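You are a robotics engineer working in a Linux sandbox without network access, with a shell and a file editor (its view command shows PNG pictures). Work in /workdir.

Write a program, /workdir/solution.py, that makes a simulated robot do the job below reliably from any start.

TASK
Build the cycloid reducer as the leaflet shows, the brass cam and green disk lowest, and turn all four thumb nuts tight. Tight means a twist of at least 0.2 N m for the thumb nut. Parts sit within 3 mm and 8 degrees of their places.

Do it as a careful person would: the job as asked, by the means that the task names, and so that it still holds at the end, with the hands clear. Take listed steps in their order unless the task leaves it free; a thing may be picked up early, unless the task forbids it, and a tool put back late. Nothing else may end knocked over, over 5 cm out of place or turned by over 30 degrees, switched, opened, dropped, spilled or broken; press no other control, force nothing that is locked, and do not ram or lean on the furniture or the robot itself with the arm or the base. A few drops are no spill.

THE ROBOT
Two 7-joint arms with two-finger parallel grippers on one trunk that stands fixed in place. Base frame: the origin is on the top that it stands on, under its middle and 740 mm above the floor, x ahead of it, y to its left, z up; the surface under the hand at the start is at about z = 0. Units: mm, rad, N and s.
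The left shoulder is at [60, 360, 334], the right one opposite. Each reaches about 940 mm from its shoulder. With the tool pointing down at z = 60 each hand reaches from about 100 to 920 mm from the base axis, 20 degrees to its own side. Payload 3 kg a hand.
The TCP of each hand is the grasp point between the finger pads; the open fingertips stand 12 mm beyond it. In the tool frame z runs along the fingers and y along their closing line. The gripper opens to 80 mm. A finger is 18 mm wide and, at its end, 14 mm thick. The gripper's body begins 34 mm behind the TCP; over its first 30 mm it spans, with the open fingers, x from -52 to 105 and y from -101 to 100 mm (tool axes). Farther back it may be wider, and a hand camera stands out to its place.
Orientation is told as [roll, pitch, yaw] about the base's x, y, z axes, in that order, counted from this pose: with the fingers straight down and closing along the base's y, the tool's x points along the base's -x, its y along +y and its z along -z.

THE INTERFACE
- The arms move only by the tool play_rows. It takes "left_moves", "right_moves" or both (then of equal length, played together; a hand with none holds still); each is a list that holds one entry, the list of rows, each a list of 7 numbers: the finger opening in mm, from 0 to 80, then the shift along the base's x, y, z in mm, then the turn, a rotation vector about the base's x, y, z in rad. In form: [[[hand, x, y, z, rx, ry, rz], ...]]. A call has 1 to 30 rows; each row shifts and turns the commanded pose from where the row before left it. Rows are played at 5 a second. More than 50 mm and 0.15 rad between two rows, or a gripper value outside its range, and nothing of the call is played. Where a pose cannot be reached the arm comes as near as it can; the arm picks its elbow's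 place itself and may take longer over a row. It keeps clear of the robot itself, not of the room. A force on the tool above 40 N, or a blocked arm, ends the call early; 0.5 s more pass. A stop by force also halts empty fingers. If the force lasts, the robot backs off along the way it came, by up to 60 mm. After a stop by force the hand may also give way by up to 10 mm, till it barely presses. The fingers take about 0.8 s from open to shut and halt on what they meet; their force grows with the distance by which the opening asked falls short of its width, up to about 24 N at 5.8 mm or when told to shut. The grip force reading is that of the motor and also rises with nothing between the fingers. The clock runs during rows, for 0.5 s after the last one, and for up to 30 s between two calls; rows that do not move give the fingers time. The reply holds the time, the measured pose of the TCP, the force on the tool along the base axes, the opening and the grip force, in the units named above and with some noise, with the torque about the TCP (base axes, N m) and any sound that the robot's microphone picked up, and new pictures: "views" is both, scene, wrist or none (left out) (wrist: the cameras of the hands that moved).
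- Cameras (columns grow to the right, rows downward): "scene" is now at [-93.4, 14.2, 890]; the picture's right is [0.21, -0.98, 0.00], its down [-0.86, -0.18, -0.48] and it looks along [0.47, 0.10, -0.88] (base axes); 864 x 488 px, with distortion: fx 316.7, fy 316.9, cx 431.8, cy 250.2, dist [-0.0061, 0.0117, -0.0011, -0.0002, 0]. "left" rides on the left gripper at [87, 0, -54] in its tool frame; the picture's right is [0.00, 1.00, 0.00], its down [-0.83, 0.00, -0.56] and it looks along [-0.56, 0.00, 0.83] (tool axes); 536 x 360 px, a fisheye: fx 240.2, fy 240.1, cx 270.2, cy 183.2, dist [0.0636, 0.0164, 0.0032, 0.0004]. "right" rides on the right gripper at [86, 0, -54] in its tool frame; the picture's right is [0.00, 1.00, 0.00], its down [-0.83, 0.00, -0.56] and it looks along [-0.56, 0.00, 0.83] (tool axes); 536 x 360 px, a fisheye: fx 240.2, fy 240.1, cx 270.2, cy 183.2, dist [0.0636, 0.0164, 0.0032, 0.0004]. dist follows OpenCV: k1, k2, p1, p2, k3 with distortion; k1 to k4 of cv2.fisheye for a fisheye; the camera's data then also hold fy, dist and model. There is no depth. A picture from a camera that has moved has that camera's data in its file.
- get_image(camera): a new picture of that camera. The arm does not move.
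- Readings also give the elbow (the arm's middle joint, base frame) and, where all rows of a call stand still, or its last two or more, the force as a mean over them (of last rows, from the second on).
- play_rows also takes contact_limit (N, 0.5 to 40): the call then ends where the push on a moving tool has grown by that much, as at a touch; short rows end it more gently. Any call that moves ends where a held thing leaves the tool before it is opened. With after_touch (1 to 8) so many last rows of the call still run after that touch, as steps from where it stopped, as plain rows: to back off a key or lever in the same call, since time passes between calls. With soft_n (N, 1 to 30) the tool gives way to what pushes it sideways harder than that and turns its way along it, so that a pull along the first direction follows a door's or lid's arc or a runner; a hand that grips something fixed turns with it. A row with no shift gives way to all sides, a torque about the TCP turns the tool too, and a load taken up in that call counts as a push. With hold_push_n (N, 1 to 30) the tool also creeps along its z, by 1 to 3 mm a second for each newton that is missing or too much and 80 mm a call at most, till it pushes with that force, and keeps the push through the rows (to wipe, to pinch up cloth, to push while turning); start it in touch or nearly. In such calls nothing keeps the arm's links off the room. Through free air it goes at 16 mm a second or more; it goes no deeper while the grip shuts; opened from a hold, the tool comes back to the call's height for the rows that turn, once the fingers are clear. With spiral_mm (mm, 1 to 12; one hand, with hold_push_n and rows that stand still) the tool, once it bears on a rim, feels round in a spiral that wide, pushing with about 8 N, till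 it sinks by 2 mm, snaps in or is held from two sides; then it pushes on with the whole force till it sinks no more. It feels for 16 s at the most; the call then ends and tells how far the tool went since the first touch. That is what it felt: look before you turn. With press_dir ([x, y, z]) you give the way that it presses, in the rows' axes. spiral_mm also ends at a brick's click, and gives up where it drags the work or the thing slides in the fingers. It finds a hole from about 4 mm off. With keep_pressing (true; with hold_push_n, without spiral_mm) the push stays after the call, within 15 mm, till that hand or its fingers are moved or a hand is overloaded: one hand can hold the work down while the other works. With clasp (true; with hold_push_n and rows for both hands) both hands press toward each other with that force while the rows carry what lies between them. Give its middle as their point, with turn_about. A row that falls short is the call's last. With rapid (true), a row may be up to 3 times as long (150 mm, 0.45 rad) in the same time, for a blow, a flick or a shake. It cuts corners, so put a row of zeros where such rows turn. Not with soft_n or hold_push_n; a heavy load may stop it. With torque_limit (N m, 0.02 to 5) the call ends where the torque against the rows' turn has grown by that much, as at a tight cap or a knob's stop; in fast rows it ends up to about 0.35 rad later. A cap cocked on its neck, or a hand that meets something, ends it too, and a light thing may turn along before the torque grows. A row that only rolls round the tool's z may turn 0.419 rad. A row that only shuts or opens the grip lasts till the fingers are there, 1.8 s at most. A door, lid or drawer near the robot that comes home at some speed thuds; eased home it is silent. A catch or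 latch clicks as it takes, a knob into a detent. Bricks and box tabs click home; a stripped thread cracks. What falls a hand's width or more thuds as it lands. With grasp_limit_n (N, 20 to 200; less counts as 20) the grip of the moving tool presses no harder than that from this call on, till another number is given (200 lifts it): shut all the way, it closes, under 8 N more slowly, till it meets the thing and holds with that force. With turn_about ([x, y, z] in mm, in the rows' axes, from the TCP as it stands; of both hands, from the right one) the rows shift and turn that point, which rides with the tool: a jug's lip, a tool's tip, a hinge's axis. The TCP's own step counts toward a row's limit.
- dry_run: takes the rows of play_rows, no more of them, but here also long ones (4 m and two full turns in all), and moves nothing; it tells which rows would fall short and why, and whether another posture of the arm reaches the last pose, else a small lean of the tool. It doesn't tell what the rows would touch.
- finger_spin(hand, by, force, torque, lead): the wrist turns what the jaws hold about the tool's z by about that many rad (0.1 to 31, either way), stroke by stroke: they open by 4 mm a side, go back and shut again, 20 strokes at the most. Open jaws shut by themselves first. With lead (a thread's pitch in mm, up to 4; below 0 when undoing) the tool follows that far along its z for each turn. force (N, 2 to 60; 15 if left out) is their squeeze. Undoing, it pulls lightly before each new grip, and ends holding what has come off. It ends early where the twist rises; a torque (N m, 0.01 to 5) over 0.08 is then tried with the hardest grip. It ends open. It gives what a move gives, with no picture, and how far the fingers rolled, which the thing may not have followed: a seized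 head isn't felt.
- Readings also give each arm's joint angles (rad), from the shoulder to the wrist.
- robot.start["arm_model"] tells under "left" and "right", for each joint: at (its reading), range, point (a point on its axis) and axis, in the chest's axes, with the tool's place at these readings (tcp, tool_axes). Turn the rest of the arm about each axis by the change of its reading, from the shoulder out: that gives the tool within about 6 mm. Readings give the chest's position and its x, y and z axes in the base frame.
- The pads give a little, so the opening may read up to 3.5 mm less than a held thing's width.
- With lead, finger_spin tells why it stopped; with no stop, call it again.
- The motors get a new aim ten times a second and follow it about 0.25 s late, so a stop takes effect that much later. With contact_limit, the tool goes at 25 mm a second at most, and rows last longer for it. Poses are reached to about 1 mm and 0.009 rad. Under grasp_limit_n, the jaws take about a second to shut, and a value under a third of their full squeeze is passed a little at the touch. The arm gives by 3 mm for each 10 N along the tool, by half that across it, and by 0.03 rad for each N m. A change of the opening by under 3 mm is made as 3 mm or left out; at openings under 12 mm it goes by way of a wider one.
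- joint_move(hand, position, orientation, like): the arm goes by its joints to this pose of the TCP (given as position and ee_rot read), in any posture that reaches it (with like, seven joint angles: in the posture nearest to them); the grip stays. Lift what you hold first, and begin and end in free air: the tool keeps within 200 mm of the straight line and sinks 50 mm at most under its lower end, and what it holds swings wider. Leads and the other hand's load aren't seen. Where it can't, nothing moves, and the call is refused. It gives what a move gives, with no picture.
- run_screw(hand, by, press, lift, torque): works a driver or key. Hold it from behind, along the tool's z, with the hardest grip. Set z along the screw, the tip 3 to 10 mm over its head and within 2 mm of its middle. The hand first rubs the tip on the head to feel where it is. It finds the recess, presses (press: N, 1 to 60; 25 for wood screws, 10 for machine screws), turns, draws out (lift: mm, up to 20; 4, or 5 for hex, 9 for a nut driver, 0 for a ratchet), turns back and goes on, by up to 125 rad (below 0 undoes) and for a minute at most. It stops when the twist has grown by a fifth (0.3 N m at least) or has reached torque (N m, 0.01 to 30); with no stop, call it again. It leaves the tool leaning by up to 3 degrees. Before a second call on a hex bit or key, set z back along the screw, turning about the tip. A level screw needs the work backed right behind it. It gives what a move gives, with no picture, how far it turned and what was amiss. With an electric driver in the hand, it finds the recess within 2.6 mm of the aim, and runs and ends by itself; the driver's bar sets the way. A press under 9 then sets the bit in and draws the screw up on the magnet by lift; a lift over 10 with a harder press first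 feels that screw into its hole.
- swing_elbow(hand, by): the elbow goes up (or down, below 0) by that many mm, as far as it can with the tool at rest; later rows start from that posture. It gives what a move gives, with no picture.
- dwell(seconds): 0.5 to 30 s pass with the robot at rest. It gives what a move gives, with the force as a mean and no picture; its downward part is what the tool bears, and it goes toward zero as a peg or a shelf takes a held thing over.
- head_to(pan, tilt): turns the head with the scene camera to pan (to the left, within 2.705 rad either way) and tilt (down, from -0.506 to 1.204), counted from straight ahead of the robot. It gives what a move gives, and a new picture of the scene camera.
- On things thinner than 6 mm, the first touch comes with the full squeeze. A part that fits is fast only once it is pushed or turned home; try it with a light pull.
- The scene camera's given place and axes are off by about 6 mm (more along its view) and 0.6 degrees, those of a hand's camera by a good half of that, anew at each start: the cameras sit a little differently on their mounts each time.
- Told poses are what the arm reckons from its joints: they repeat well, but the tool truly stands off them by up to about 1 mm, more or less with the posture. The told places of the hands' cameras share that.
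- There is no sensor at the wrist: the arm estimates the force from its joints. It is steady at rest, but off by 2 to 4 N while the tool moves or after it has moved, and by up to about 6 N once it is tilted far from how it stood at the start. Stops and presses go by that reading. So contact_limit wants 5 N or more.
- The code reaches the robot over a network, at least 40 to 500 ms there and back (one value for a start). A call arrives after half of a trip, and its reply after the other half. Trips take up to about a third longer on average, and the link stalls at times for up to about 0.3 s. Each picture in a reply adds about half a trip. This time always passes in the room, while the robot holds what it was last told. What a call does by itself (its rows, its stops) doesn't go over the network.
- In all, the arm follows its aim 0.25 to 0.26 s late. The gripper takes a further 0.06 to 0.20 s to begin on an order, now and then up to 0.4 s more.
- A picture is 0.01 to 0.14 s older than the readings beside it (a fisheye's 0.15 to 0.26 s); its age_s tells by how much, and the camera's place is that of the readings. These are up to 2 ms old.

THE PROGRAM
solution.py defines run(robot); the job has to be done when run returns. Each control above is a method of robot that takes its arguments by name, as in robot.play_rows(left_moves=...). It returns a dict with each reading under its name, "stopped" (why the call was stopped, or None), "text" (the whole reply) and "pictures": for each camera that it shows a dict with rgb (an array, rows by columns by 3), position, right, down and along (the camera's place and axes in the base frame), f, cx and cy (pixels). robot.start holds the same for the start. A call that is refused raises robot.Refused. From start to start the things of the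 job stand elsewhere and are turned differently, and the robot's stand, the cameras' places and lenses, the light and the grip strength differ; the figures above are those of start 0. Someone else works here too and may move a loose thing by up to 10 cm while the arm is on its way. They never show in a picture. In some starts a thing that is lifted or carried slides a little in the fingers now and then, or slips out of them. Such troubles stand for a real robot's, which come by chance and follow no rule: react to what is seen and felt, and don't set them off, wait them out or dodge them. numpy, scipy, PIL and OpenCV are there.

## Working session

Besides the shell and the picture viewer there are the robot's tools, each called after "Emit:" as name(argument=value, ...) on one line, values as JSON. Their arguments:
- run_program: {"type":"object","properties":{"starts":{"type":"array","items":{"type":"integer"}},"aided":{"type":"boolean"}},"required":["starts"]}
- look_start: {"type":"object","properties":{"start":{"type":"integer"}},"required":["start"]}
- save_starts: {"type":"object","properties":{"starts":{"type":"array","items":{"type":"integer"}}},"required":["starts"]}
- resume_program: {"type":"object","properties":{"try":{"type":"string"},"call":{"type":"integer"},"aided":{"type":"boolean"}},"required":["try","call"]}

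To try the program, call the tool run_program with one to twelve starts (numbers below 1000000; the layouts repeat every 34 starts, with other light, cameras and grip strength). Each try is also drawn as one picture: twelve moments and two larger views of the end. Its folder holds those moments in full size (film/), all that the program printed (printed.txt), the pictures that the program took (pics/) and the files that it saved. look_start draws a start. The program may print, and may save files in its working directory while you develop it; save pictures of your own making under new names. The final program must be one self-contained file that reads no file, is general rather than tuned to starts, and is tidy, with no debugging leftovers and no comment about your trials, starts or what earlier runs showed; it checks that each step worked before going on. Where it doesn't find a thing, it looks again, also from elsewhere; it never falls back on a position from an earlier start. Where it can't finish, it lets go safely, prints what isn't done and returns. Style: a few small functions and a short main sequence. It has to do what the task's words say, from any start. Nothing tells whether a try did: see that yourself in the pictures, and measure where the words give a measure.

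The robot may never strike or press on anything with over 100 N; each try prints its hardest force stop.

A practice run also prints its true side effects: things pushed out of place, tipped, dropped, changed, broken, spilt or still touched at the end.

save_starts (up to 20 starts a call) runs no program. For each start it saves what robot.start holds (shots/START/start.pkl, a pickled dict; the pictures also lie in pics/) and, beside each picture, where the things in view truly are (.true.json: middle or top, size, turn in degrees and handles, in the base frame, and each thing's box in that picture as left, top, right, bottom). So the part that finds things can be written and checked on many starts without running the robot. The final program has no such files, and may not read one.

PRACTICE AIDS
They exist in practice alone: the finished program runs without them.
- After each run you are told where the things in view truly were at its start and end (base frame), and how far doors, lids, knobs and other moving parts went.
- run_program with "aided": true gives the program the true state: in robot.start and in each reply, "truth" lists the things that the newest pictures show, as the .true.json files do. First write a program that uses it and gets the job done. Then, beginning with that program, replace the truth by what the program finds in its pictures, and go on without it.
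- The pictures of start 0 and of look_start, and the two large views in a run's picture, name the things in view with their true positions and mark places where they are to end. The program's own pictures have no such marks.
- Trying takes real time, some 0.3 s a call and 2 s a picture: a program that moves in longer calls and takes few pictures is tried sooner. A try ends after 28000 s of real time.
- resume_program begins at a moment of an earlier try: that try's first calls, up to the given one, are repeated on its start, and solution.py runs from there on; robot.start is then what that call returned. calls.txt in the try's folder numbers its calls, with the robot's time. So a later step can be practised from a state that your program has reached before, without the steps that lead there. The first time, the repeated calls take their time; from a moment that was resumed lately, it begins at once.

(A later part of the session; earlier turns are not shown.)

View /workdir/pics/a.png

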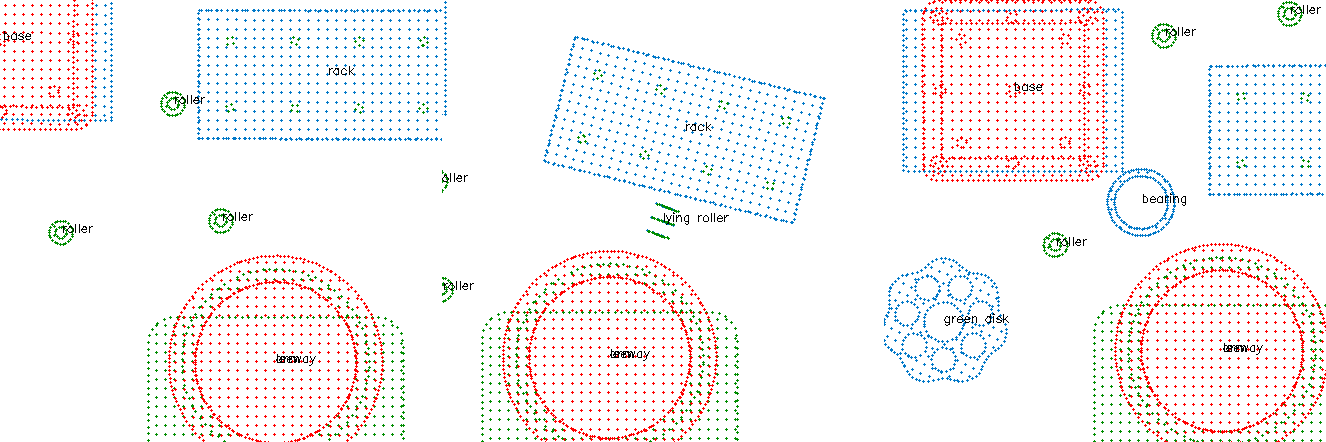

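```bash
cd /workdir; ls; ls dev; wc -l dev/p*.py
```

```text
__pycache__
dev
pics
runs
shots
solution.py
start0
ba.py
bench
build.sh
cal0.py
cam.py
chart.py
dbg.py
ed.py
edge.py
f.sh
lg.sh
meas1.py
mkres.py
mv.py
off.py
old
p1_model.py
p2_vision.py
p3_hand.py
p4_plan.py
p5_bench.py
pads.py
pk.py
plot.py
res.py
sheet.py
t_all.py
t_base.py
t_bc.py
t_bc2.py
t_cal.py
t_cam.py
t_chart.py
t_cmp.py
t_col.py
t_det.py
t_exh.py
t_fl.py
t_fl2.py
t_flip.py
t_flip2.py
t_ik.py
t_l1.py
t_map.py
t_mast.py
t_mem.py
t_nut.py
t_pads.py
t_ph.py
t_plan.py
t_probe.py
t_probe2.py
t_probe3.py
t_rack.py
t_rol.py
t_shaft.py
t_shaft2.py
t_stand.py
t_why.py
t_x.py
x1.py
x2.py
x2m.py
x3m.py
x4.py
x4m.py
x5.py
x5m.py
x6m.py
x7.py
x8.py
x9.py
x_hard.py
x_probe.py
x_survey.py
  322 dev/p1_model.py
  252 dev/p2_vision.py
  150 dev/p3_hand.py
  180 dev/p4_plan.py
  488 dev/p5_bench.py
   18 dev/pads.py
   13 dev/pk.py
   10 dev/plot.py
 1433 total
```

```bash
cd /workdir; cat dev/p1_model.py dev/p3_hand.py
```

```text
"""Builds the cycloid reducer of the leaflet with two arms. Lengths are in mm, poses are 4 x 4 matrices."""
from collections import Counter, namedtuple
from contextlib import suppress
from copy import copy
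from functools import cached_property, lru_cache
from itertools import product

import cv2
import numpy as np
from numpy import cos, pi, sin
from numpy.linalg import inv, norm
from scipy.ndimage import label, maximum_filter
from scipy.optimize import least_squares
from scipy.spatial import cKDTree
from scipy.spatial.transform import Rotation


class Failed(Exception):
    """A step did not work out, but may at another go."""


class Stuck(Exception):
    """The job can't be finished."""


# ---------------------------------------------------------------- poses

def pose(x=0.0, y=0.0, z=0.0, yaw=0.0, pitch=0.0, roll=0.0):
    T = np.eye(4)
    T[:3, :3] = Rotation.from_euler("xyz", (roll, pitch, yaw)).as_matrix()
    T[:3, 3] = x, y, z
    return T


def motion(step):
    """The pose that shifts by step[:3] and turns by the rotation vector step[3:]."""
    T = np.eye(4)
    T[:3, :3] = Rotation.from_rotvec(step[3:]).as_matrix()
    T[:3, 3] = step[:3]
    return T


def step_of(T):
    return np.r_[T[:3, 3], Rotation.from_matrix(T[:3, :3]).as_rotvec()]


def step_between(A, B):
    """Shift and turn from pose A to pose B, along the robot's axes."""
    return np.r_[B[:3, 3] - A[:3, 3], Rotation.from_matrix(B[:3, :3] @ A[:3, :3].T).as_rotvec()]


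def apply(T, points):
    return points @ T[:3, :3].T + T[:3, 3]


def raised(T, height):
    return pose(z=height) @ T


def yaw_of(T):
    return np.arctan2(T[1, 0], T[0, 0])


def apart(A, B):
    """Distance of two poses as seen from above."""
    return norm(A[:2, 3] - B[:2, 3])


def unit(vector):
    return vector / norm(vector)


def wrap(angle, period=2 * pi):
    return (angle + period / 2) % period - period / 2


def grid(*axes):
    return np.stack(np.meshgrid(*axes, indexing="ij"), -1).reshape(-1, len(axes))


DOWN = np.diag([-1.0, 1.0, -1.0, 1.0])  # the tool's axes with the fingers straight down


# ---------------------------------------------------------------- shapes
# A plane figure is a function of (x, y): the distance to its outline, below zero inside.

def disc(radius, x0=0.0):
    return lambda x, y: np.hypot(x - x0, y) - radius


def slab(half_x, half_y, corner=0.0, x0=0.0):
    def figure(x, y):
        a, b = abs(x - x0) - half_x + corner, abs(y) - half_y + corner
        return np.hypot(np.maximum(a, 0), np.maximum(b, 0)) + np.minimum(np.maximum(a, b), 0) - corner
    return figure


def around(count, figure, phase=0.0):
    """The figure repeated count times round the origin."""
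    def repeated(x, y):
        radius, angle = np.hypot(x, y), wrap(np.arctan2(y, x) - phase, 2 * pi / count)
        return figure(radius * cos(angle), radius * sin(angle))
    return repeated


def lobes(mean, *heights, count, phase=0.0):
    def figure(x, y):
        angle = count * (np.arctan2(y, x) - phase)
        return np.hypot(x, y) - mean - sum(h * cos((k + 1) * angle) for k, h in enumerate(heights))
    return figure


def union(*figures):
    return lambda x, y: np.minimum.reduce([f(x, y) for f in figures])


def cut(figure, *holes):
    return lambda x, y: np.maximum(figure(x, y), -union(*holes)(x, y))


def keyed(radius, flat, x0=0.0, side=1):
    """A circle with a flat on its +x (side 1) or -x (side -1) side."""
    return lambda x, y: np.maximum(np.hypot(x - x0, y) - radius, side * (x - x0) - flat)


@lru_cache(None)
def outline(figure, radius):
    """Points about 1 mm apart on the figure's outline, their normals and the index of each one's successor."""
    line = np.arange(-radius - 1, radius + 1, 0.25)
    inside = (figure(line[None], line[:, None]) < 0).astype(np.uint8)
    loops = [line[c[::4, 0]] for c in cv2.findContours(inside, cv2.RETR_LIST, cv2.CHAIN_APPROX_NONE)[0]]
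    starts = np.cumsum([0] + [len(loop) for loop in loops])
    successor = np.concatenate([np.roll(np.arange(a, b), -1) for a, b in zip(starts, starts[1:])])
    xy = np.vstack(loops)
    for _ in range(3):
        value = figure(*xy.T)
        slope = np.stack([figure(*(xy + d).T) - figure(*(xy - d).T) for d in np.eye(2) * 0.01], 1) / 0.02
        xy = xy - slope * (value / np.maximum((slope ** 2).sum(1), 0.25))[:, None]
    return xy, slope / np.maximum(norm(slope, axis=1, keepdims=True), 1e-6), successor


Layer = namedtuple("Layer", "figure bottom top upper_chamfer lower_chamfer", defaults=(0, 0))


class Shape:
    """A stack of layers that looks the same after a turn by `period` (0: after any turn)."""

    def __init__(self, radius, period, *layers, face=0):
        self.radius, self.period, self.layers = radius, period, [Layer(*layer) for layer in layers]
        self.height, self.face, self.turn = max(layer.top for layer in self.layers), self.layers[face], np.eye(4)

    def hides(self, points, eye):
        """Which of the points cannot be seen from the eye through this shape."""
        distance = norm(eye - points, axis=1)
        rays = (eye - points) / distance[:, None]
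        rise = np.where(abs(rays[:, 2]) < 1e-6, 1e-6, rays[:, 2])
        hidden = np.zeros(len(points), bool)
        for figure, z0, z1, upper, lower in self.layers:
            a, b = np.sort([np.clip((z - points[:, 2]) / rise, 0, distance) for z in (z0 + 0.1, z1 - 0.1)], 0)
            along = a[:, None] + np.minimum(b - a, 100 + z1 - z0)[:, None] * np.linspace(0, 1, 12)
            x, y, z = (points[:, k, None] + along * rays[:, k, None] for k in range(3))
            inset = np.maximum(np.maximum(upper - z1 + z, lower - z + z0), 0)
            hidden |= (a != b) & ((figure(x, y) + inset).min(1) < -0.15)
        return hidden

    def edges(self, eye):
        """Points and tangents of the edges that face the eye."""
        points, tangents = [], []
        for figure, z0, z1, upper, lower in self.layers:
            xy, normal, successor = outline(figure, self.radius)
            wall, over, under = ((eye[:2] - xy) * normal).sum(1), eye[2] - z1, z0 - eye[2]
            tall = wall * (z1 - z0) > 1.2e-2 * (((eye[:2] - xy) ** 2).sum(1) + over ** 2)
            rings = [(upper, z1, (wall < 0) | tall | (upper > 0) if over > 0 else wall + over * (upper > 0) > 0),
                     (lower, z0, (under > 0) | (wall + under * (lower > 0) > 0))]
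            rings += [(0, z1 - upper, (wall + over > 0) & ((wall < 0) | tall))] * bool(upper)
            rings += [(0, z0 + lower, wall > 0)] * bool(lower)
            for inset, z, seen in rings:
                points.append(np.c_[xy - inset * normal, 0 * wall + z][seen])
                tangents.append(np.c_[-normal[:, 1], normal[:, 0], 0 * wall][seen])
            for corner in xy[(wall > 0) != (wall[successor] > 0)]:
                points.append(grid(corner[:1], corner[1:], np.arange(z0 + 2, z1 - 1.5)))
                tangents.append(np.tile([0.0, 0.0, 1.0], (len(points[-1]), 1)))
        return np.vstack(points), np.vstack(tangents)

    @cached_property
    def surface(self):
        """Points a few mm apart on the walls and top faces."""
        points = []
        for figure, z0, z1, _, _ in self.layers:
            rim = outline(figure, self.radius)[0][::2 + self.radius // 50]
            face = grid(*[np.arange(-self.radius, self.radius, 7.0)] * 2)
            face = face[figure(*face.T) < 0]
            points += [np.c_[rim, np.full(len(rim), z)] for z in np.linspace(z1, z0, 2 + int(z1 - z0) // 12)]
            points.append(np.c_[face, np.full(len(face), z1)])
        return np.vstack(points)

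    @cached_property
    def core(self):
        """Points just inside the outline of the face, at half its height."""
        rim, normal, _ = outline(self.face.figure, self.radius)
        return np.c_[rim - 2 * normal, np.full(len(rim), (self.face.bottom + self.face.top) / 2)]

    def turns(self, step):
        """Angles about a step apart that cover all the ways in which the shape can look."""
        return np.linspace(-self.period / 2, self.period / 2, int(self.period / step) + 1, endpoint=False)

    def equivalents(self, T):
        """The poses in which the shape looks as it does at T."""
        count = round(2 * pi / self.period) if self.period else 32
        return [T @ pose(yaw=2 * pi * k / count) for k in range(count)]


class Tipped(Shape):
    """A shape that is tipped over into the pose `turn`; its layers tell roughly how it looks from above."""

    def __init__(self, shape, turn, radius, period, *layers):
        super().__init__(radius, period, *layers)
        self.shape, self.turn, self.surface = shape, turn, apply(turn, shape.surface)
        self.height = self.surface[:, 2].max()

    def hides(self, points, eye):
        return self.shape.hides(apply(inv(self.turn), points), apply(inv(self.turn), eye))

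    def edges(self, eye):
        points, tangents = self.shape.edges(apply(inv(self.turn), eye))
        return apply(self.turn, points), tangents @ self.turn[:3, :3].T


PLATE_TOP, RING_RADIUS, POST_RADIUS, THROW, LAYER = 78.0, 56.0, 80.6, 3.0, 9.0
LOBE = 2 * pi / 7


def cam_shape(flat_side):
    """A cam; its x axis points from the bore to its middle."""
    return Shape(15, 2 * pi, (cut(disc(14.7), keyed(5.25, 3.5, -THROW, flat_side)), 0, LAYER))


def disk_shape(lobe_phase):
    """A lobed disk; its x axis points at one of the seven holes."""
    rim = lobes(46.3, 2.9, -0.2, count=7, phase=lobe_phase)
    return Shape(50, LOBE, (cut(rim, disc(15.2), around(7, disc(9.3, 29))), 0, LAYER))


def rack_pegs(x, y):
    return np.hypot(abs(abs(x) - 49.6) - 24.8, abs(y) - 25.8) - 3


BASE = Shape(100, pi / 2,
             (slab(69.3, 69.3, 12), 70, PLATE_TOP),
             (around(8, disc(3.9, RING_RADIUS)), PLATE_TOP, 100.5, 1.5),
             (around(4, disc(6.4, POST_RADIUS), pi / 4), PLATE_TOP, 102.3),
             (around(4, disc(2.85, POST_RADIUS), pi / 4), 102.3, 123.5))
SHAFT = Shape(6, 2 * pi, (lambda x, y: keyed(4.95, 3.1)(y, x), PLATE_TOP, 94.5, 1.1))  # its flat faces +y
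ROLLER = Shape(9, 0, (cut(disc(9), disc(4.25)), 0, 22, 1.05, 1.05))

SHAPES = {
    "roller": ROLLER,
    "lying roller": Tipped(ROLLER, pose(-11, 0, 9, pitch=pi / 2), 14, pi, (slab(11, 9.5), 0, 12)),
    "brass cam": cam_shape(-1),
    "green disk": disk_shape(LOBE / 2),
    "steel cam": cam_shape(1),
    "yellow disk": disk_shape(0),
    "flange": Shape(37, LOBE, (around(7, disc(5.95, 29)), 0, 16.5, 0, 1.5), (disc(36.9), 16.5, 22, 0.7),
                    (disc(19.9), 22, 49.5, 2), face=1),
    "bearing": Shape(26, 0, (cut(disc(25.7), disc(20.35)), 0, 12, 1.35)),
    "cover": Shape(90, pi / 2, (cut(union(disc(35.65), around(4, slab(64.25, 8.8, 8.8)),
                                          around(4, slab(88.8, 8.8, 8.8), pi / 4)),
                                    disc(26.5), around(4, disc(3.5, POST_RADIUS), pi / 4)), 0, 7.7)),
    "nut": Shape(13, pi / 5, (cut(lobes(12.35, 0.45, count=10), disc(3.3)), 0, 12)),
    "rack": Shape(112, pi, (slab(98.7, 49.5), 0, 6), (rack_pegs, 6, 14)),
    "leaflet": Tipped(Shape(212, pi, (slab(148.5, 210), -1, 0)), pose(pitch=-pi / 3) @ pose(148.5), 212, 0.8,
                      (slab(4, 210, 0, 4), 0, 6), (slab(150, 210, 0, 150), 0, 257)),
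    "base": Shape(100, pi, (slab(62, 84), 0, 8), (slab(52, 55), 8, 70), *BASE.layers, *SHAFT.layers),
    "mast": Shape(95, 0, (disc(48), 0, 46), (disc(33), 46, 85), (slab(81, 25, 5, -9), 85, 102), (disc(21, -3), 102, 400)),
    "arm": Shape(160, 0, (slab(95, 98, 20, -60), 0, 20), (disc(72), 0, 55), (disc(62), 55, 400)),
    "leeway": Shape(84, 0, (cut(disc(82), disc(62)), 0, 400)),  # the robot lets no hand come nearer to an arm's foot
}

# Hue (degrees), saturation and brightness (the table's is 110), each from and to.
WHITE, GREY = (0, 360, 0, 0.28, 80, 999), (0, 360, 0, 0.35, 0, 999)
YELLOW, TABLE = (31, 62, 0.22, 1, 55, 999), (8, 33, 0.25, 0.62, 30, 999)
PAINTS = {
    "roller": WHITE, "lying roller": WHITE, "leaflet": WHITE, "brass cam": YELLOW, "yellow disk": YELLOW,
    "steel cam": (0, 360, 0, 0.22, 55, 999), "green disk": (110, 170, 0.25, 1, 30, 999),
    "flange": (195, 240, 0.4, 1, 20, 999), "bearing": (0, 360, 0, 0.3, 0, 999), "cover": (-15, 12, 0.45, 1, 60, 999),
    "nut": (0, 360, 0, 0.28, 0, 85), "rack": (0, 360, 0, 0.2, 80, 999),
}


class Thing:
    """Something of a known kind at a pose."""

    def __init__(self, kind, T):
        self.kind, self.pose, self.shape, self.part = kind, T, SHAPES[kind], kind.replace("lying ", "")

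    @property
    def points(self):
        return apply(self.pose, self.shape.surface)

    @property
    def middle(self):
        return self.pose[:3, 3] + self.pose[:3, 2] * self.shape.height / 2

    def floor(self, T):
        """The height of the highest face of this thing that lies below the pose T."""
        x, y, z = apply(inv(self.pose), T[:3, 3])
        return max([0] + [self.pose[2, 3] + top for figure, _, top, _, _ in self.shape.layers if top < z and figure(x, y) < 0])

    def clashes(self, other):
        """Tells whether the other thing would reach into this one."""
        x, y, z = apply(inv(self.pose) @ other.pose, other.shape.core).T
        return any(((figure(x, y) < -1) & (bottom < z) & (z < top)).any() for figure, bottom, top, _, _ in self.shape.layers)


def hand_boxes(width, shut_to=80):
    """The hand as boxes (lower corner, upper corner) in the tool frame; the first four are the fingers."""
    w, v = width / 2, min(width, shut_to) / 2
    return np.array([[(-9, v, -6), (9, w + 14, 12)], [(-9, -w - 14, -6), (9, -v, 12)],
                     [(-11, v + 5, -35), (11, w + 26, -6)], [(-11, -w - 26, -35), (11, -v - 5, -6)],
                     [(-21, -103, -135), (21, 103, -34)], [(-53, -17, -82), (-21, 17, -44)],
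                     [(72, -16, -84), (112, 16, -47)], [(21, -8, -100), (72, 8, -68)],
                     [(-44, -32, -300), (44, 32, -90)]], float)


# ---------------------------------------------------------------- moving

def rows_along(poses, width, pace):
    """Rows that lead through the poses, each at most pace mm long."""
    rows = []
    for A, B in zip(poses, poses[1:]):
        step = step_between(A, B)
        count = int(max(1, np.ceil(norm(step[:3]) / pace), np.ceil(norm(step[3:]) / 0.14)))
        rows += [[float(width), *(step / count).tolist()]] * count
    return rows


class Hand:
    """One arm with its gripper and camera. `goal` is its commanded pose, `load` what it holds, in the tool frame."""

    def __init__(self, robot, side):
        self.robot, self.side, self.reading, self.aim = robot, side, robot.start, 80.0
        self.load, self.load_views = None, []
        self.model = robot.start["arm_model"][side]
        self.model_tool = pose(*np.add(self.model["tcp"], robot.start["chest position"]))
        self.model_tool[:3, :3] = np.transpose(self.model["tool_axes"])
        self.told_mount = inv(self.model_tool) @ camera_pose(robot.start["pictures"][side])
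        self.mount, self.goal = self.told_mount.copy(), self.tool
        self.axis_points = np.add(self.model["point"], robot.start["chest position"])
        self.shoulder = self.axis_points[0, :2]
        self.easy_twist = -np.mean(self.model["range"][6]) * round(np.dot(self.model["axis"][6], self.model_tool[:3, 2]))
        self.home = pose(500, self.shoulder[1], 560) @ DOWN

    @property
    def tool(self):
        return pose(*self.read("position"), *self.read("ee_rot")[::-1]) @ DOWN

    @property
    def width(self):
        return self.read("gripper_width")

    def read(self, name):
        return self.reading[f"{self.side}_{name}"]

    def play(self, rows, **options):
        """Plays the rows; tells why they were stopped, if they were."""
        for first in range(0, len(rows), 30):
            self.reading = self.robot.play_rows(**{f"{self.side}_moves": [rows[first:first + 30]]}, **options)
            stopped = self.reading["stopped"]
            if self.load and (self.width < 5 or "left the tool" in (stopped or "")):
                self.goal, self.load = self.tool, None
                raise Failed("the part slipped out of the fingers")
            if stopped:
                return stopped
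        return None

    def rest(self, count):
        return [[float(self.aim), 0, 0, 0, 0, 0, 0]] * count

    def move(self, *poses, pace=40.0):
        """Moves through the poses in free air."""
        stopped = self.play(rows_along([self.goal, *poses], self.aim, pace) + self.rest(1))
        error = step_between(poses[-1], self.tool)
        if stopped or norm(error[:3]) > 5 or norm(error[3:]) > 0.05:
            self.goal = self.tool
            raise Failed(f"the {self.side} hand did not get to its place")
        self.goal = poses[-1]

    def feel_to(self, goal, pace, force):
        """Moves straight to the goal, or until it touches something; tells whether it got there."""
        line = unit(step_between(self.goal, goal)[:3])
        stopped = self.play(rows_along([self.goal, goal], self.aim, pace) + self.rest(1), contact_limit=force)
        error = step_between(goal, self.tool)[:3]
        if "row's line" in (stopped or ""):
            self.goal = pose(*line * (line @ error)) @ goal
        else:
            self.goal = self.tool if stopped or norm(error) > 5 else goal
        return norm(error) < 2.5

    def press_in(self, force):
        """Pushes down and feels round for the hole."""
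        self.play(self.rest(2), hold_push_n=force, spiral_mm=2, press_dir=[0, 0, -1])
        self.goal = self.tool

    def grip(self, width):
        self.aim = width
        self.play(self.rest(4))

    def spin(self, angle, torque):
        """Screws on what is between the fingers; tells whether the twist rose to the torque."""
        self.reading = self.robot.finger_spin(hand=self.side, by=angle, force=15, torque=torque, lead=NUT_PITCH)
        self.goal, self.aim = self.tool, self.width
        return "torque" in (self.reading["stopped"] or "")

    def look(self):
        self.play(self.rest(2), views="wrist")
        return View(self.reading["pictures"][self.side], self)

    def reaches(self, poses):
        """Asks the robot whether the arm could follow these poses."""
        poses = [self.goal, *poses[::-1][::1 + len(poses) // 28][::-1]]
        rows = [[float(self.aim), *step_between(A, B).tolist()] for A, B in zip(poses, poses[1:])]
        return "fall short" not in self.robot.dry_run(**{f"{self.side}_moves": [rows]})["text"]

    def tool_at(self, joints):
        T = np.eye(4)
        for angle, point, axis in zip(joints - self.model["at"], self.axis_points, self.model["axis"]):
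            T = T @ motion(np.r_[point, np.multiply(angle, axis)]) @ pose(*-point)
        return T @ self.model_tool

    def straighten(self):
        """Brings an elbow that has wandered sideways back over the line from shoulder to wrist, little by little."""
        joints, tool = np.array(self.read("joint angles")), self.tool
        place = {"position": list(self.read("position")), "orientation": list(self.read("ee_rot"))}
        for swing in np.linspace(joints[2], 0, 2 + int(abs(joints[2]) / 0.4))[1:] if abs(joints[2]) > 0.25 else ():
            joints = least_squares(lambda q: np.r_[step_between(self.tool_at(q), tool) / (300, 300, 300, 1, 1, 1),
                                                   q[2] - swing], joints).x
            try:
                self.reading = self.robot.joint_move(hand=self.side, like=joints.tolist(), **place)
            except self.robot.Refused:
                break
            self.goal = self.tool
            if self.reading["stopped"]:
                break


def calibrate(hand, views, base):
    """Finds how the camera truly sits on the hand from its pads and views of the base; gives the base's pose."""
    shifts = [pose(*shift) for shift in grid(*[np.linspace(-10, 10, 17)] * 3)]
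    support = sum(edge_support(v, *pad_edges(v.width), v.tool @ shifts, 1.5) for v in views[:2])
    hand.mount = inv(shifts[int(np.argmax(support))]) @ hand.mount
    sightings = []
    for view in views:
        base = best_pose(BASE, nearby(base, 12, 2, 0.09, 0.03), [view], blur=2)
        found, match = fit(BASE, base, [view], (5, 5, 5, 0.03, 0.03, 0.05), reaches=(7, 6, 5, 4, 3, 2, 1.5, 1.5))
        if match > 0.6:
            sightings.append((view.tool, inv(view.pose) @ found))
    if len(sightings) < 2:
        raise Failed("the base is not seen clearly")
    for reach in (5, 3, 2, 2):
        terms = [edge_terms(v, *pad_edges(v.width), v.tool, reach) for v in views]
        stiffness = np.mean([t[0] for t in terms], 0) + 0.01 * np.eye(6)
        by_pads = np.linalg.solve(stiffness, np.mean([t[1] for t in terms], 0))

        def errors(x):
            mount, placed = inv(motion(x[:6])) @ hand.mount, base @ pose(*x[6:])
            steps = [step_of(inv(placed) @ tool @ mount @ seen) for tool, seen in sightings]
            return np.r_[np.ravel(steps / np.array([0.4, 0.4, 0.4, 0.0015, 0.0015, 0.001])),
                         np.linalg.cholesky(stiffness).T @ (x[:6] - by_pads)]

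        x = least_squares(errors, np.zeros(10), loss="soft_l1", x_scale="jac").x
        hand.mount, base = inv(motion(x[:6])) @ hand.mount, base @ pose(*x[6:])
    return base
```

```bash
cd /workdir; cat dev/p2_vision.py
```

```text
# ---------------------------------------------------------------- fitting shapes to pictures

def camera_pose(picture):
    T = np.eye(4)
    T[:3] = np.column_stack([picture[key] for key in ("right", "down", "along", "position")])
    return T


def slope_products(tones):
    """The products xx, xy and yy of the image's slopes, summed over the colours."""
    dx, dy = (cv2.Sobel(tones, cv2.CV_32F, *d, scale=0.125) for d in ((1, 0), (0, 1)))
    return cv2.merge([cv2.transform(a * b, np.ones((1, 3))) for a, b in ((dx, dx), (dx, dy), (dy, dy))])


def painted(rgb, paint):
    """Where the colours lie within the paint's range."""
    hue, saturation, brightness = cv2.split(cv2.cvtColor(np.maximum(rgb, 0), cv2.COLOR_RGB2HSV))
    return (((hue - paint[0]) % 360 <= paint[1] - paint[0]) & (paint[2] <= saturation) & (saturation <= paint[3])
            & (paint[4] <= brightness) & (brightness <= paint[5]))


class View:
    """A picture and its camera; for a hand camera also the hand, its pose and its opening."""

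    def __init__(self, picture, hand=None):
        self.picture, self.hand, self.told = picture, hand, camera_pose(picture)
        rgb = np.array(picture["rgb"], np.float32)
        rgb *= np.clip(110 / np.median(np.r_[rgb[painted(rgb, TABLE), 0], 110]), 0.6, 1.6)
        self.tones = np.sqrt(rgb + 8)
        if hand:
            self.tool, self.width = self.told @ inv(hand.told_mount), hand.width

    @property
    def pose(self):
        return self.tool @ self.hand.mount if self.hand else self.told

    def in_hand(self):
        """This view with the tool frame in place of the robot's."""
        view = copy(self)
        view.tool = np.eye(4)
        return view

    def project(self, points):
        p, k = self.picture, self.picture["dist"]
        x, y, z = np.moveaxis(apply(inv(self.pose), points), -1, 0)
        off_axis = np.hypot(x, y) + 1e-9
        if p["model"] == "fisheye":
            angle = np.arctan2(off_axis, z)
            scale = angle * np.polyval([*k[::-1], 1], angle ** 2) / off_axis
        else:
            z = np.maximum(z, 1.0)
            scale = np.polyval([k[1], k[0], 1], (off_axis / z) ** 2) / z
        return np.stack([p["f"] * x * scale + p["cx"], p["fy"] * y * scale + p["cy"]], -1)

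    def shows(self, points, things=()):
        """Which points lie in the picture, hidden neither by the hand nor by the things."""
        uv, (rows, columns) = self.project(points), self.tones.shape[:2]
        seen = ((uv > 4) & (uv < (columns - 5, rows - 5))).all(1)
        if self.hand:
            seen &= norm(uv - (self.picture["cx"], self.picture["cy"]), axis=1) < 0.52 * columns
            eye = self.hand.mount[:3, 3]
            rays = apply(inv(self.tool), points) - eye + 1e-9
            for low, high in hand_boxes(self.width)[:5]:
                a, b = (low - 0.7 - eye) / rays, (high + 0.7 - eye) / rays
                enter = np.minimum(a, b).max(1)
                seen &= ~((enter < np.maximum(a, b).min(1)) & (enter > 0) & (enter < 1))
        for thing in things:
            near = seen & (self.off_sight(points, thing) < np.hypot(thing.shape.radius, thing.shape.height / 2))
            if near.any():
                seen[near] = ~self.hidden(points[near], thing.shape, thing.pose)
        return seen

    def off_sight(self, points, thing):
        """How far the middle of the thing lies from the lines of sight through the points."""
        rays = points - self.pose[:3, 3]
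        return norm(np.cross(rays, thing.middle - self.pose[:3, 3]), axis=-1) / norm(rays, axis=-1)

    def share(self, thing, others):
        """The share of the thing that lies open to this view."""
        return self.shows(thing.points[::1 + len(thing.shape.surface) // 60], others).mean()

    def hidden(self, points, shape, T):
        return shape.hides(apply(inv(T), points), apply(inv(T), self.pose[:3, 3]))

    def edges(self, shape, T, others=()):
        """The shape's visible edge points and tangents, in its own frame."""
        points, tangents = shape.edges(apply(inv(T), self.pose[:3, 3]))
        seen = self.shows(apply(T, points), others) & ~self.hidden(apply(T, points), shape, T)
        return points[seen], tangents[seen]

    def normals(self, points, tangents, T):
        uv = self.project(apply(T, points))
        along = self.project(apply(T, points + 0.05 * tangents)) - uv
        return uv, along[:, ::-1] * (1, -1) / (norm(along, axis=1, keepdims=True) + 1e-9)


def sample(image, uv):
    uv = np.asarray(uv, np.float32)
    return cv2.remap(image, uv[..., 0], uv[..., 1], cv2.INTER_LINEAR)


def nearest_edges(view, uv, normal, reach):
    """For each point the offset (pixels) along its normal to the likeliest edge, and that edge's contrast."""
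    offsets = np.arange(-reach - 1.5, reach + 1.6, 0.5)
    lines = uv[:, None] + offsets[:, None] * normal[:, None]
    along = (normal[:, ::-1] * (1, -1))[:, None]
    profile = sum(sample(view.tones, lines + k * along) for k in (-1, 0, 1)) / 3
    contrast = norm(profile[:, 2:] - profile[:, :-2], axis=-1)
    before, here, after = contrast[:, :-2], contrast[:, 1:-1], contrast[:, 2:]
    merit = (here > before) * (here >= after) * np.sqrt(here) * np.exp(-0.5 * (offsets[2:-2] / reach) ** 2)
    best = np.arange(len(uv)), merit.argmax(1)
    a, b, c = before[best], here[best], after[best]
    return offsets[2:-2][best[1]] + 0.25 * (a - c) / np.minimum(a - 2 * b + c, -1e-6), b * (merit[best] > 0)


def edge_terms(view, points, tangents, T, reach):
    """Normal equations for the step of T that lays the edges on the picture's, and which edges match already."""
    if len(points) == 0:
        return np.zeros((6, 6)), np.zeros(6), np.zeros(0, bool)
    uv, normal = view.normals(points, tangents, T)
    offset, contrast = nearest_edges(view, uv, normal, reach)
    slope = np.stack([((view.project(apply(T, points + d)) - uv) * normal).sum(1) for d in np.eye(3) * 0.01], 1) / 0.01
    jacobian = np.c_[slope, np.cross(points, slope)]
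    weight = np.clip(contrast - 0.2, 0, 1) / (1 + (offset / (0.4 * reach)) ** 2) ** 2
    return jacobian.T @ (jacobian * weight[:, None]), jacobian.T @ (weight * offset), \
        (abs(offset) < 0.9) & (contrast > 0.3)


def fit(shape, guess, views, spread, others=(), reaches=(4, 3, 2, 1.5, 1.5)):
    """The pose near guess (within spread: three shifts, three turns) that fits the views, and the matching share."""
    T, stiffness = guess, 1 / np.square(spread)
    for reach in reaches:
        terms = [edge_terms(view, *view.edges(shape, T, others), T, reach) for view in views]
        pull = sum(t[1] for t in terms) - stiffness * step_of(inv(guess) @ T)
        T = T @ motion(np.linalg.solve(sum(t[0] for t in terms) + np.diag(stiffness), pull))
    matches = np.concatenate([t[2] for t in terms])
    return T, matches.sum() / max(len(matches), 25)


def edge_support(view, points, tangents, poses, blur):
    """For each of the poses, how strongly the picture shows edges where these would lie (0 to 1)."""
    if len(points) == 0:
        return np.zeros(len(poses))
    if len(poses) > 500:
        return np.concatenate([edge_support(view, points, tangents, poses[k:k + 500], blur) for k in range(0, len(poses), 500)])
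    tensor = cv2.GaussianBlur(slope_products(view.tones), (0, 0), blur)
    thin = 1 + len(points) // 400
    points, tangents, poses = points[::thin], tangents[::thin], np.asarray(poses)
    uv, ahead = (view.project(p @ poses[:, :3, :3].transpose(0, 2, 1) + poses[:, None, :3, 3])
                 for p in (points, points + 0.05 * tangents))
    tx, ty = np.moveaxis(ahead - uv, -1, 0)
    xx, xy, yy = np.moveaxis(sample(tensor, uv), -1, 0)
    across = (xx * ty * ty - 2 * xy * tx * ty + yy * tx * tx) / (tx * tx + ty * ty + 1e-12)
    return ((2 * across - xx - yy) / (xx + yy + 0.15)).mean(1)


def best_pose(shape, poses, views, others=(), blur=1.0):
    """Of poses that lie close together, the one whose edges the views support most."""
    middle = poses[len(poses) // 2]
    support = sum(edge_support(view, *view.edges(shape, middle, others), poses, blur) for view in views)
    return poses[int(np.argmax(support))]


def best_of(shape, poses, views, others=()):
    """Of poses in which different edges show, the one whose edges the views support most."""
    def support(T, view):
        points, tangents = view.edges(shape, T, others)
        return edge_support(view, points, tangents, [T], 0.8)[0] * len(points)
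    return max(poses, key=lambda T: sum(support(T, view) for view in views))


def nearby(T, shift, shift_step, turn=0.0, turn_step=1.0):
    """Poses round T: shifted along its x and y, turned about its z."""
    shifts, turns = (np.linspace(-a, a, 2 * int(round(a / b)) + 1) for a, b in ((shift, shift_step), (turn, turn_step)))
    return [T @ pose(x, y, 0, yaw) for x, y, yaw in grid(shifts, shifts, turns)]


def pad_edges(width):
    """Points and tangents of the finger pads' clear edges, in the tool frame."""
    corners = np.array([(8.9, 0.5, 10.3), (8.9, 9.2, 10.3), (8.9, 9.4, -4.7), (8.9, 8.2, -4.9), (-8.9, 8.4, -4.7),
                        (-8.9, 0.3, -4.6)]) + (0, width / 2, 0)
    shares = np.linspace(0.15, 0.85, 12)[:, None]
    sides = [(corners[k] * (1, s, 1), corners[k + 1] * (1, s, 1)) for k in (0, 1, 3, 4) for s in (1, -1)]
    return (np.vstack([a + shares * (b - a) for a, b in sides]),
            np.vstack([np.tile((b - a) / norm(b - a), (len(shares), 1)) for a, b in sides]))


# ---------------------------------------------------------------- finding things on the table

class Chart:
    """Pictures laid on level planes over the table, the nearest one counting most."""

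    def __init__(self, views, things, cell):
        self.views, self.things, self.cell, self.planes = views, things, cell, {}
        eyes = np.array([view.pose[:2, 3] for view in views])
        corners = np.clip([eyes.min(0) - 500, eyes.max(0) + 500], (-90, -1000), (850, 1000)).T
        self.xs, self.ys = (a + cell * np.arange((b - a) / cell // 5 * 5) for a, b in corners)

    def plane(self, z):
        """The colours at this height, and the edges there as cosine and sine of their doubled direction."""
        if z not in self.planes:
            xs, ys, size = self.xs[2::5], self.ys[2::5], (len(self.ys), len(self.xs))
            points, total = grid(xs, ys, [z]), np.full((*size[::-1], 6), 1e-9, np.float32)
            for view in self.views:
                distance = norm(points - view.pose[:3, 3], axis=1)
                weight = (distance < 2.1 * view.pose[2, 3]) * (300 / np.maximum(distance, 250)) ** 4
                weight[weight > 0] *= view.shows(points[weight > 0], self.things)
                weight = cv2.GaussianBlur(np.float32(weight).reshape(len(xs), -1), (3, 3), 0.5) ** 2 / (weight.max() + 1e-9)
                tones = sample(view.tones, cv2.resize(np.float32(view.project(points)).reshape(len(xs), -1, 2), size))
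                yy, xy, xx = cv2.split(cv2.GaussianBlur(slope_products(tones), (0, 0), 0.8))
                layers = cv2.merge([tones, (xx - yy) / (xx + yy + 0.08), 2 * xy / (xx + yy + 0.08), np.ones_like(xx)])
                total += cv2.resize(weight, size)[..., None] * layers
            self.planes[z] = np.float16(total[..., :5] / total[..., 5:])
        return np.float32(self.planes[z][..., :3]) ** 2 - 8, *np.float32(np.moveaxis(self.planes[z][..., 3:], 2, 0))

    def likely(self, shape, paint, floor=0):
        """Scores and poses at which the outline and the paint of the shape's face show, the likeliest first."""
        (colours, cosines, sines), figure = self.plane(round((floor + shape.face.top) / 3) * 3), shape.face.figure
        inside, half = np.float32(painted(colours, paint)), int(shape.radius / self.cell) + 2
        offsets, score, yaws = self.cell * grid(*[np.arange(-half, half + 1)] * 2), 0 * inside, 0 * inside
        for yaw in shape.turns(3 / shape.radius):
            turn = pose(yaw=yaw)[:2, :2]
            xy, normal = (part @ turn.T for part in outline(figure, shape.radius)[:2])
            kernels = np.zeros((3, 2 * half + 1, 2 * half + 1), np.float32)
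            np.add.at(kernels[:2], (slice(None), *(np.round(xy / self.cell).astype(int) + half).T),
                      np.array([normal[:, 0] ** 2 - normal[:, 1] ** 2, 2 * normal.prod(1)]) / len(xy))
            kernels[2].flat = unit(figure(*(offsets @ turn).T) < -1) ** 2
            a, b, share = (cv2.filter2D(image, -1, kernel, borderType=cv2.BORDER_CONSTANT)
                           for image, kernel in zip((cosines, sines, inside), kernels))
            yaws[(a + b) * share > score] = yaw
            score = np.maximum(score, (a + b) * share)
        peaks = sorted(np.argwhere((score == maximum_filter(score, 9)) & (score > 0.2)), key=lambda at: -score[tuple(at)])
        return [(score[i, j], pose(self.xs[i], self.ys[j], 0, yaws[i, j])) for i, j in peaks]

    def table_edges(self):
        """The x of the table's far edge and the y of its right edge."""
        patches = label(cv2.blur(np.float32(painted(self.plane(6)[0], TABLE)), (7, 7)) > 0.8)[0]
        i, j = np.nonzero(patches == 1 + np.bincount(patches.ravel())[1:].argmax())
        return self.xs[i.max()] + 3 * self.cell, self.ys[j.min()] - 3 * self.cell


def level(shape):
    """How far a guess of a pose on the table may be off."""
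    return 5, 5, 0.05, 0.001, 0.001, 0.1 if shape.period else 0.001


def best_views(views, thing, others, count=3):
    """The nearest views that show most of the thing."""
    merit = [view.share(thing, others) / norm(view.pose[:3, 3] - thing.pose[:3, 3]) for view in views]
    return [views[k] for k in np.argsort(merit)[::-1][:count] if merit[k] >= 0.5 * max(merit)]
```

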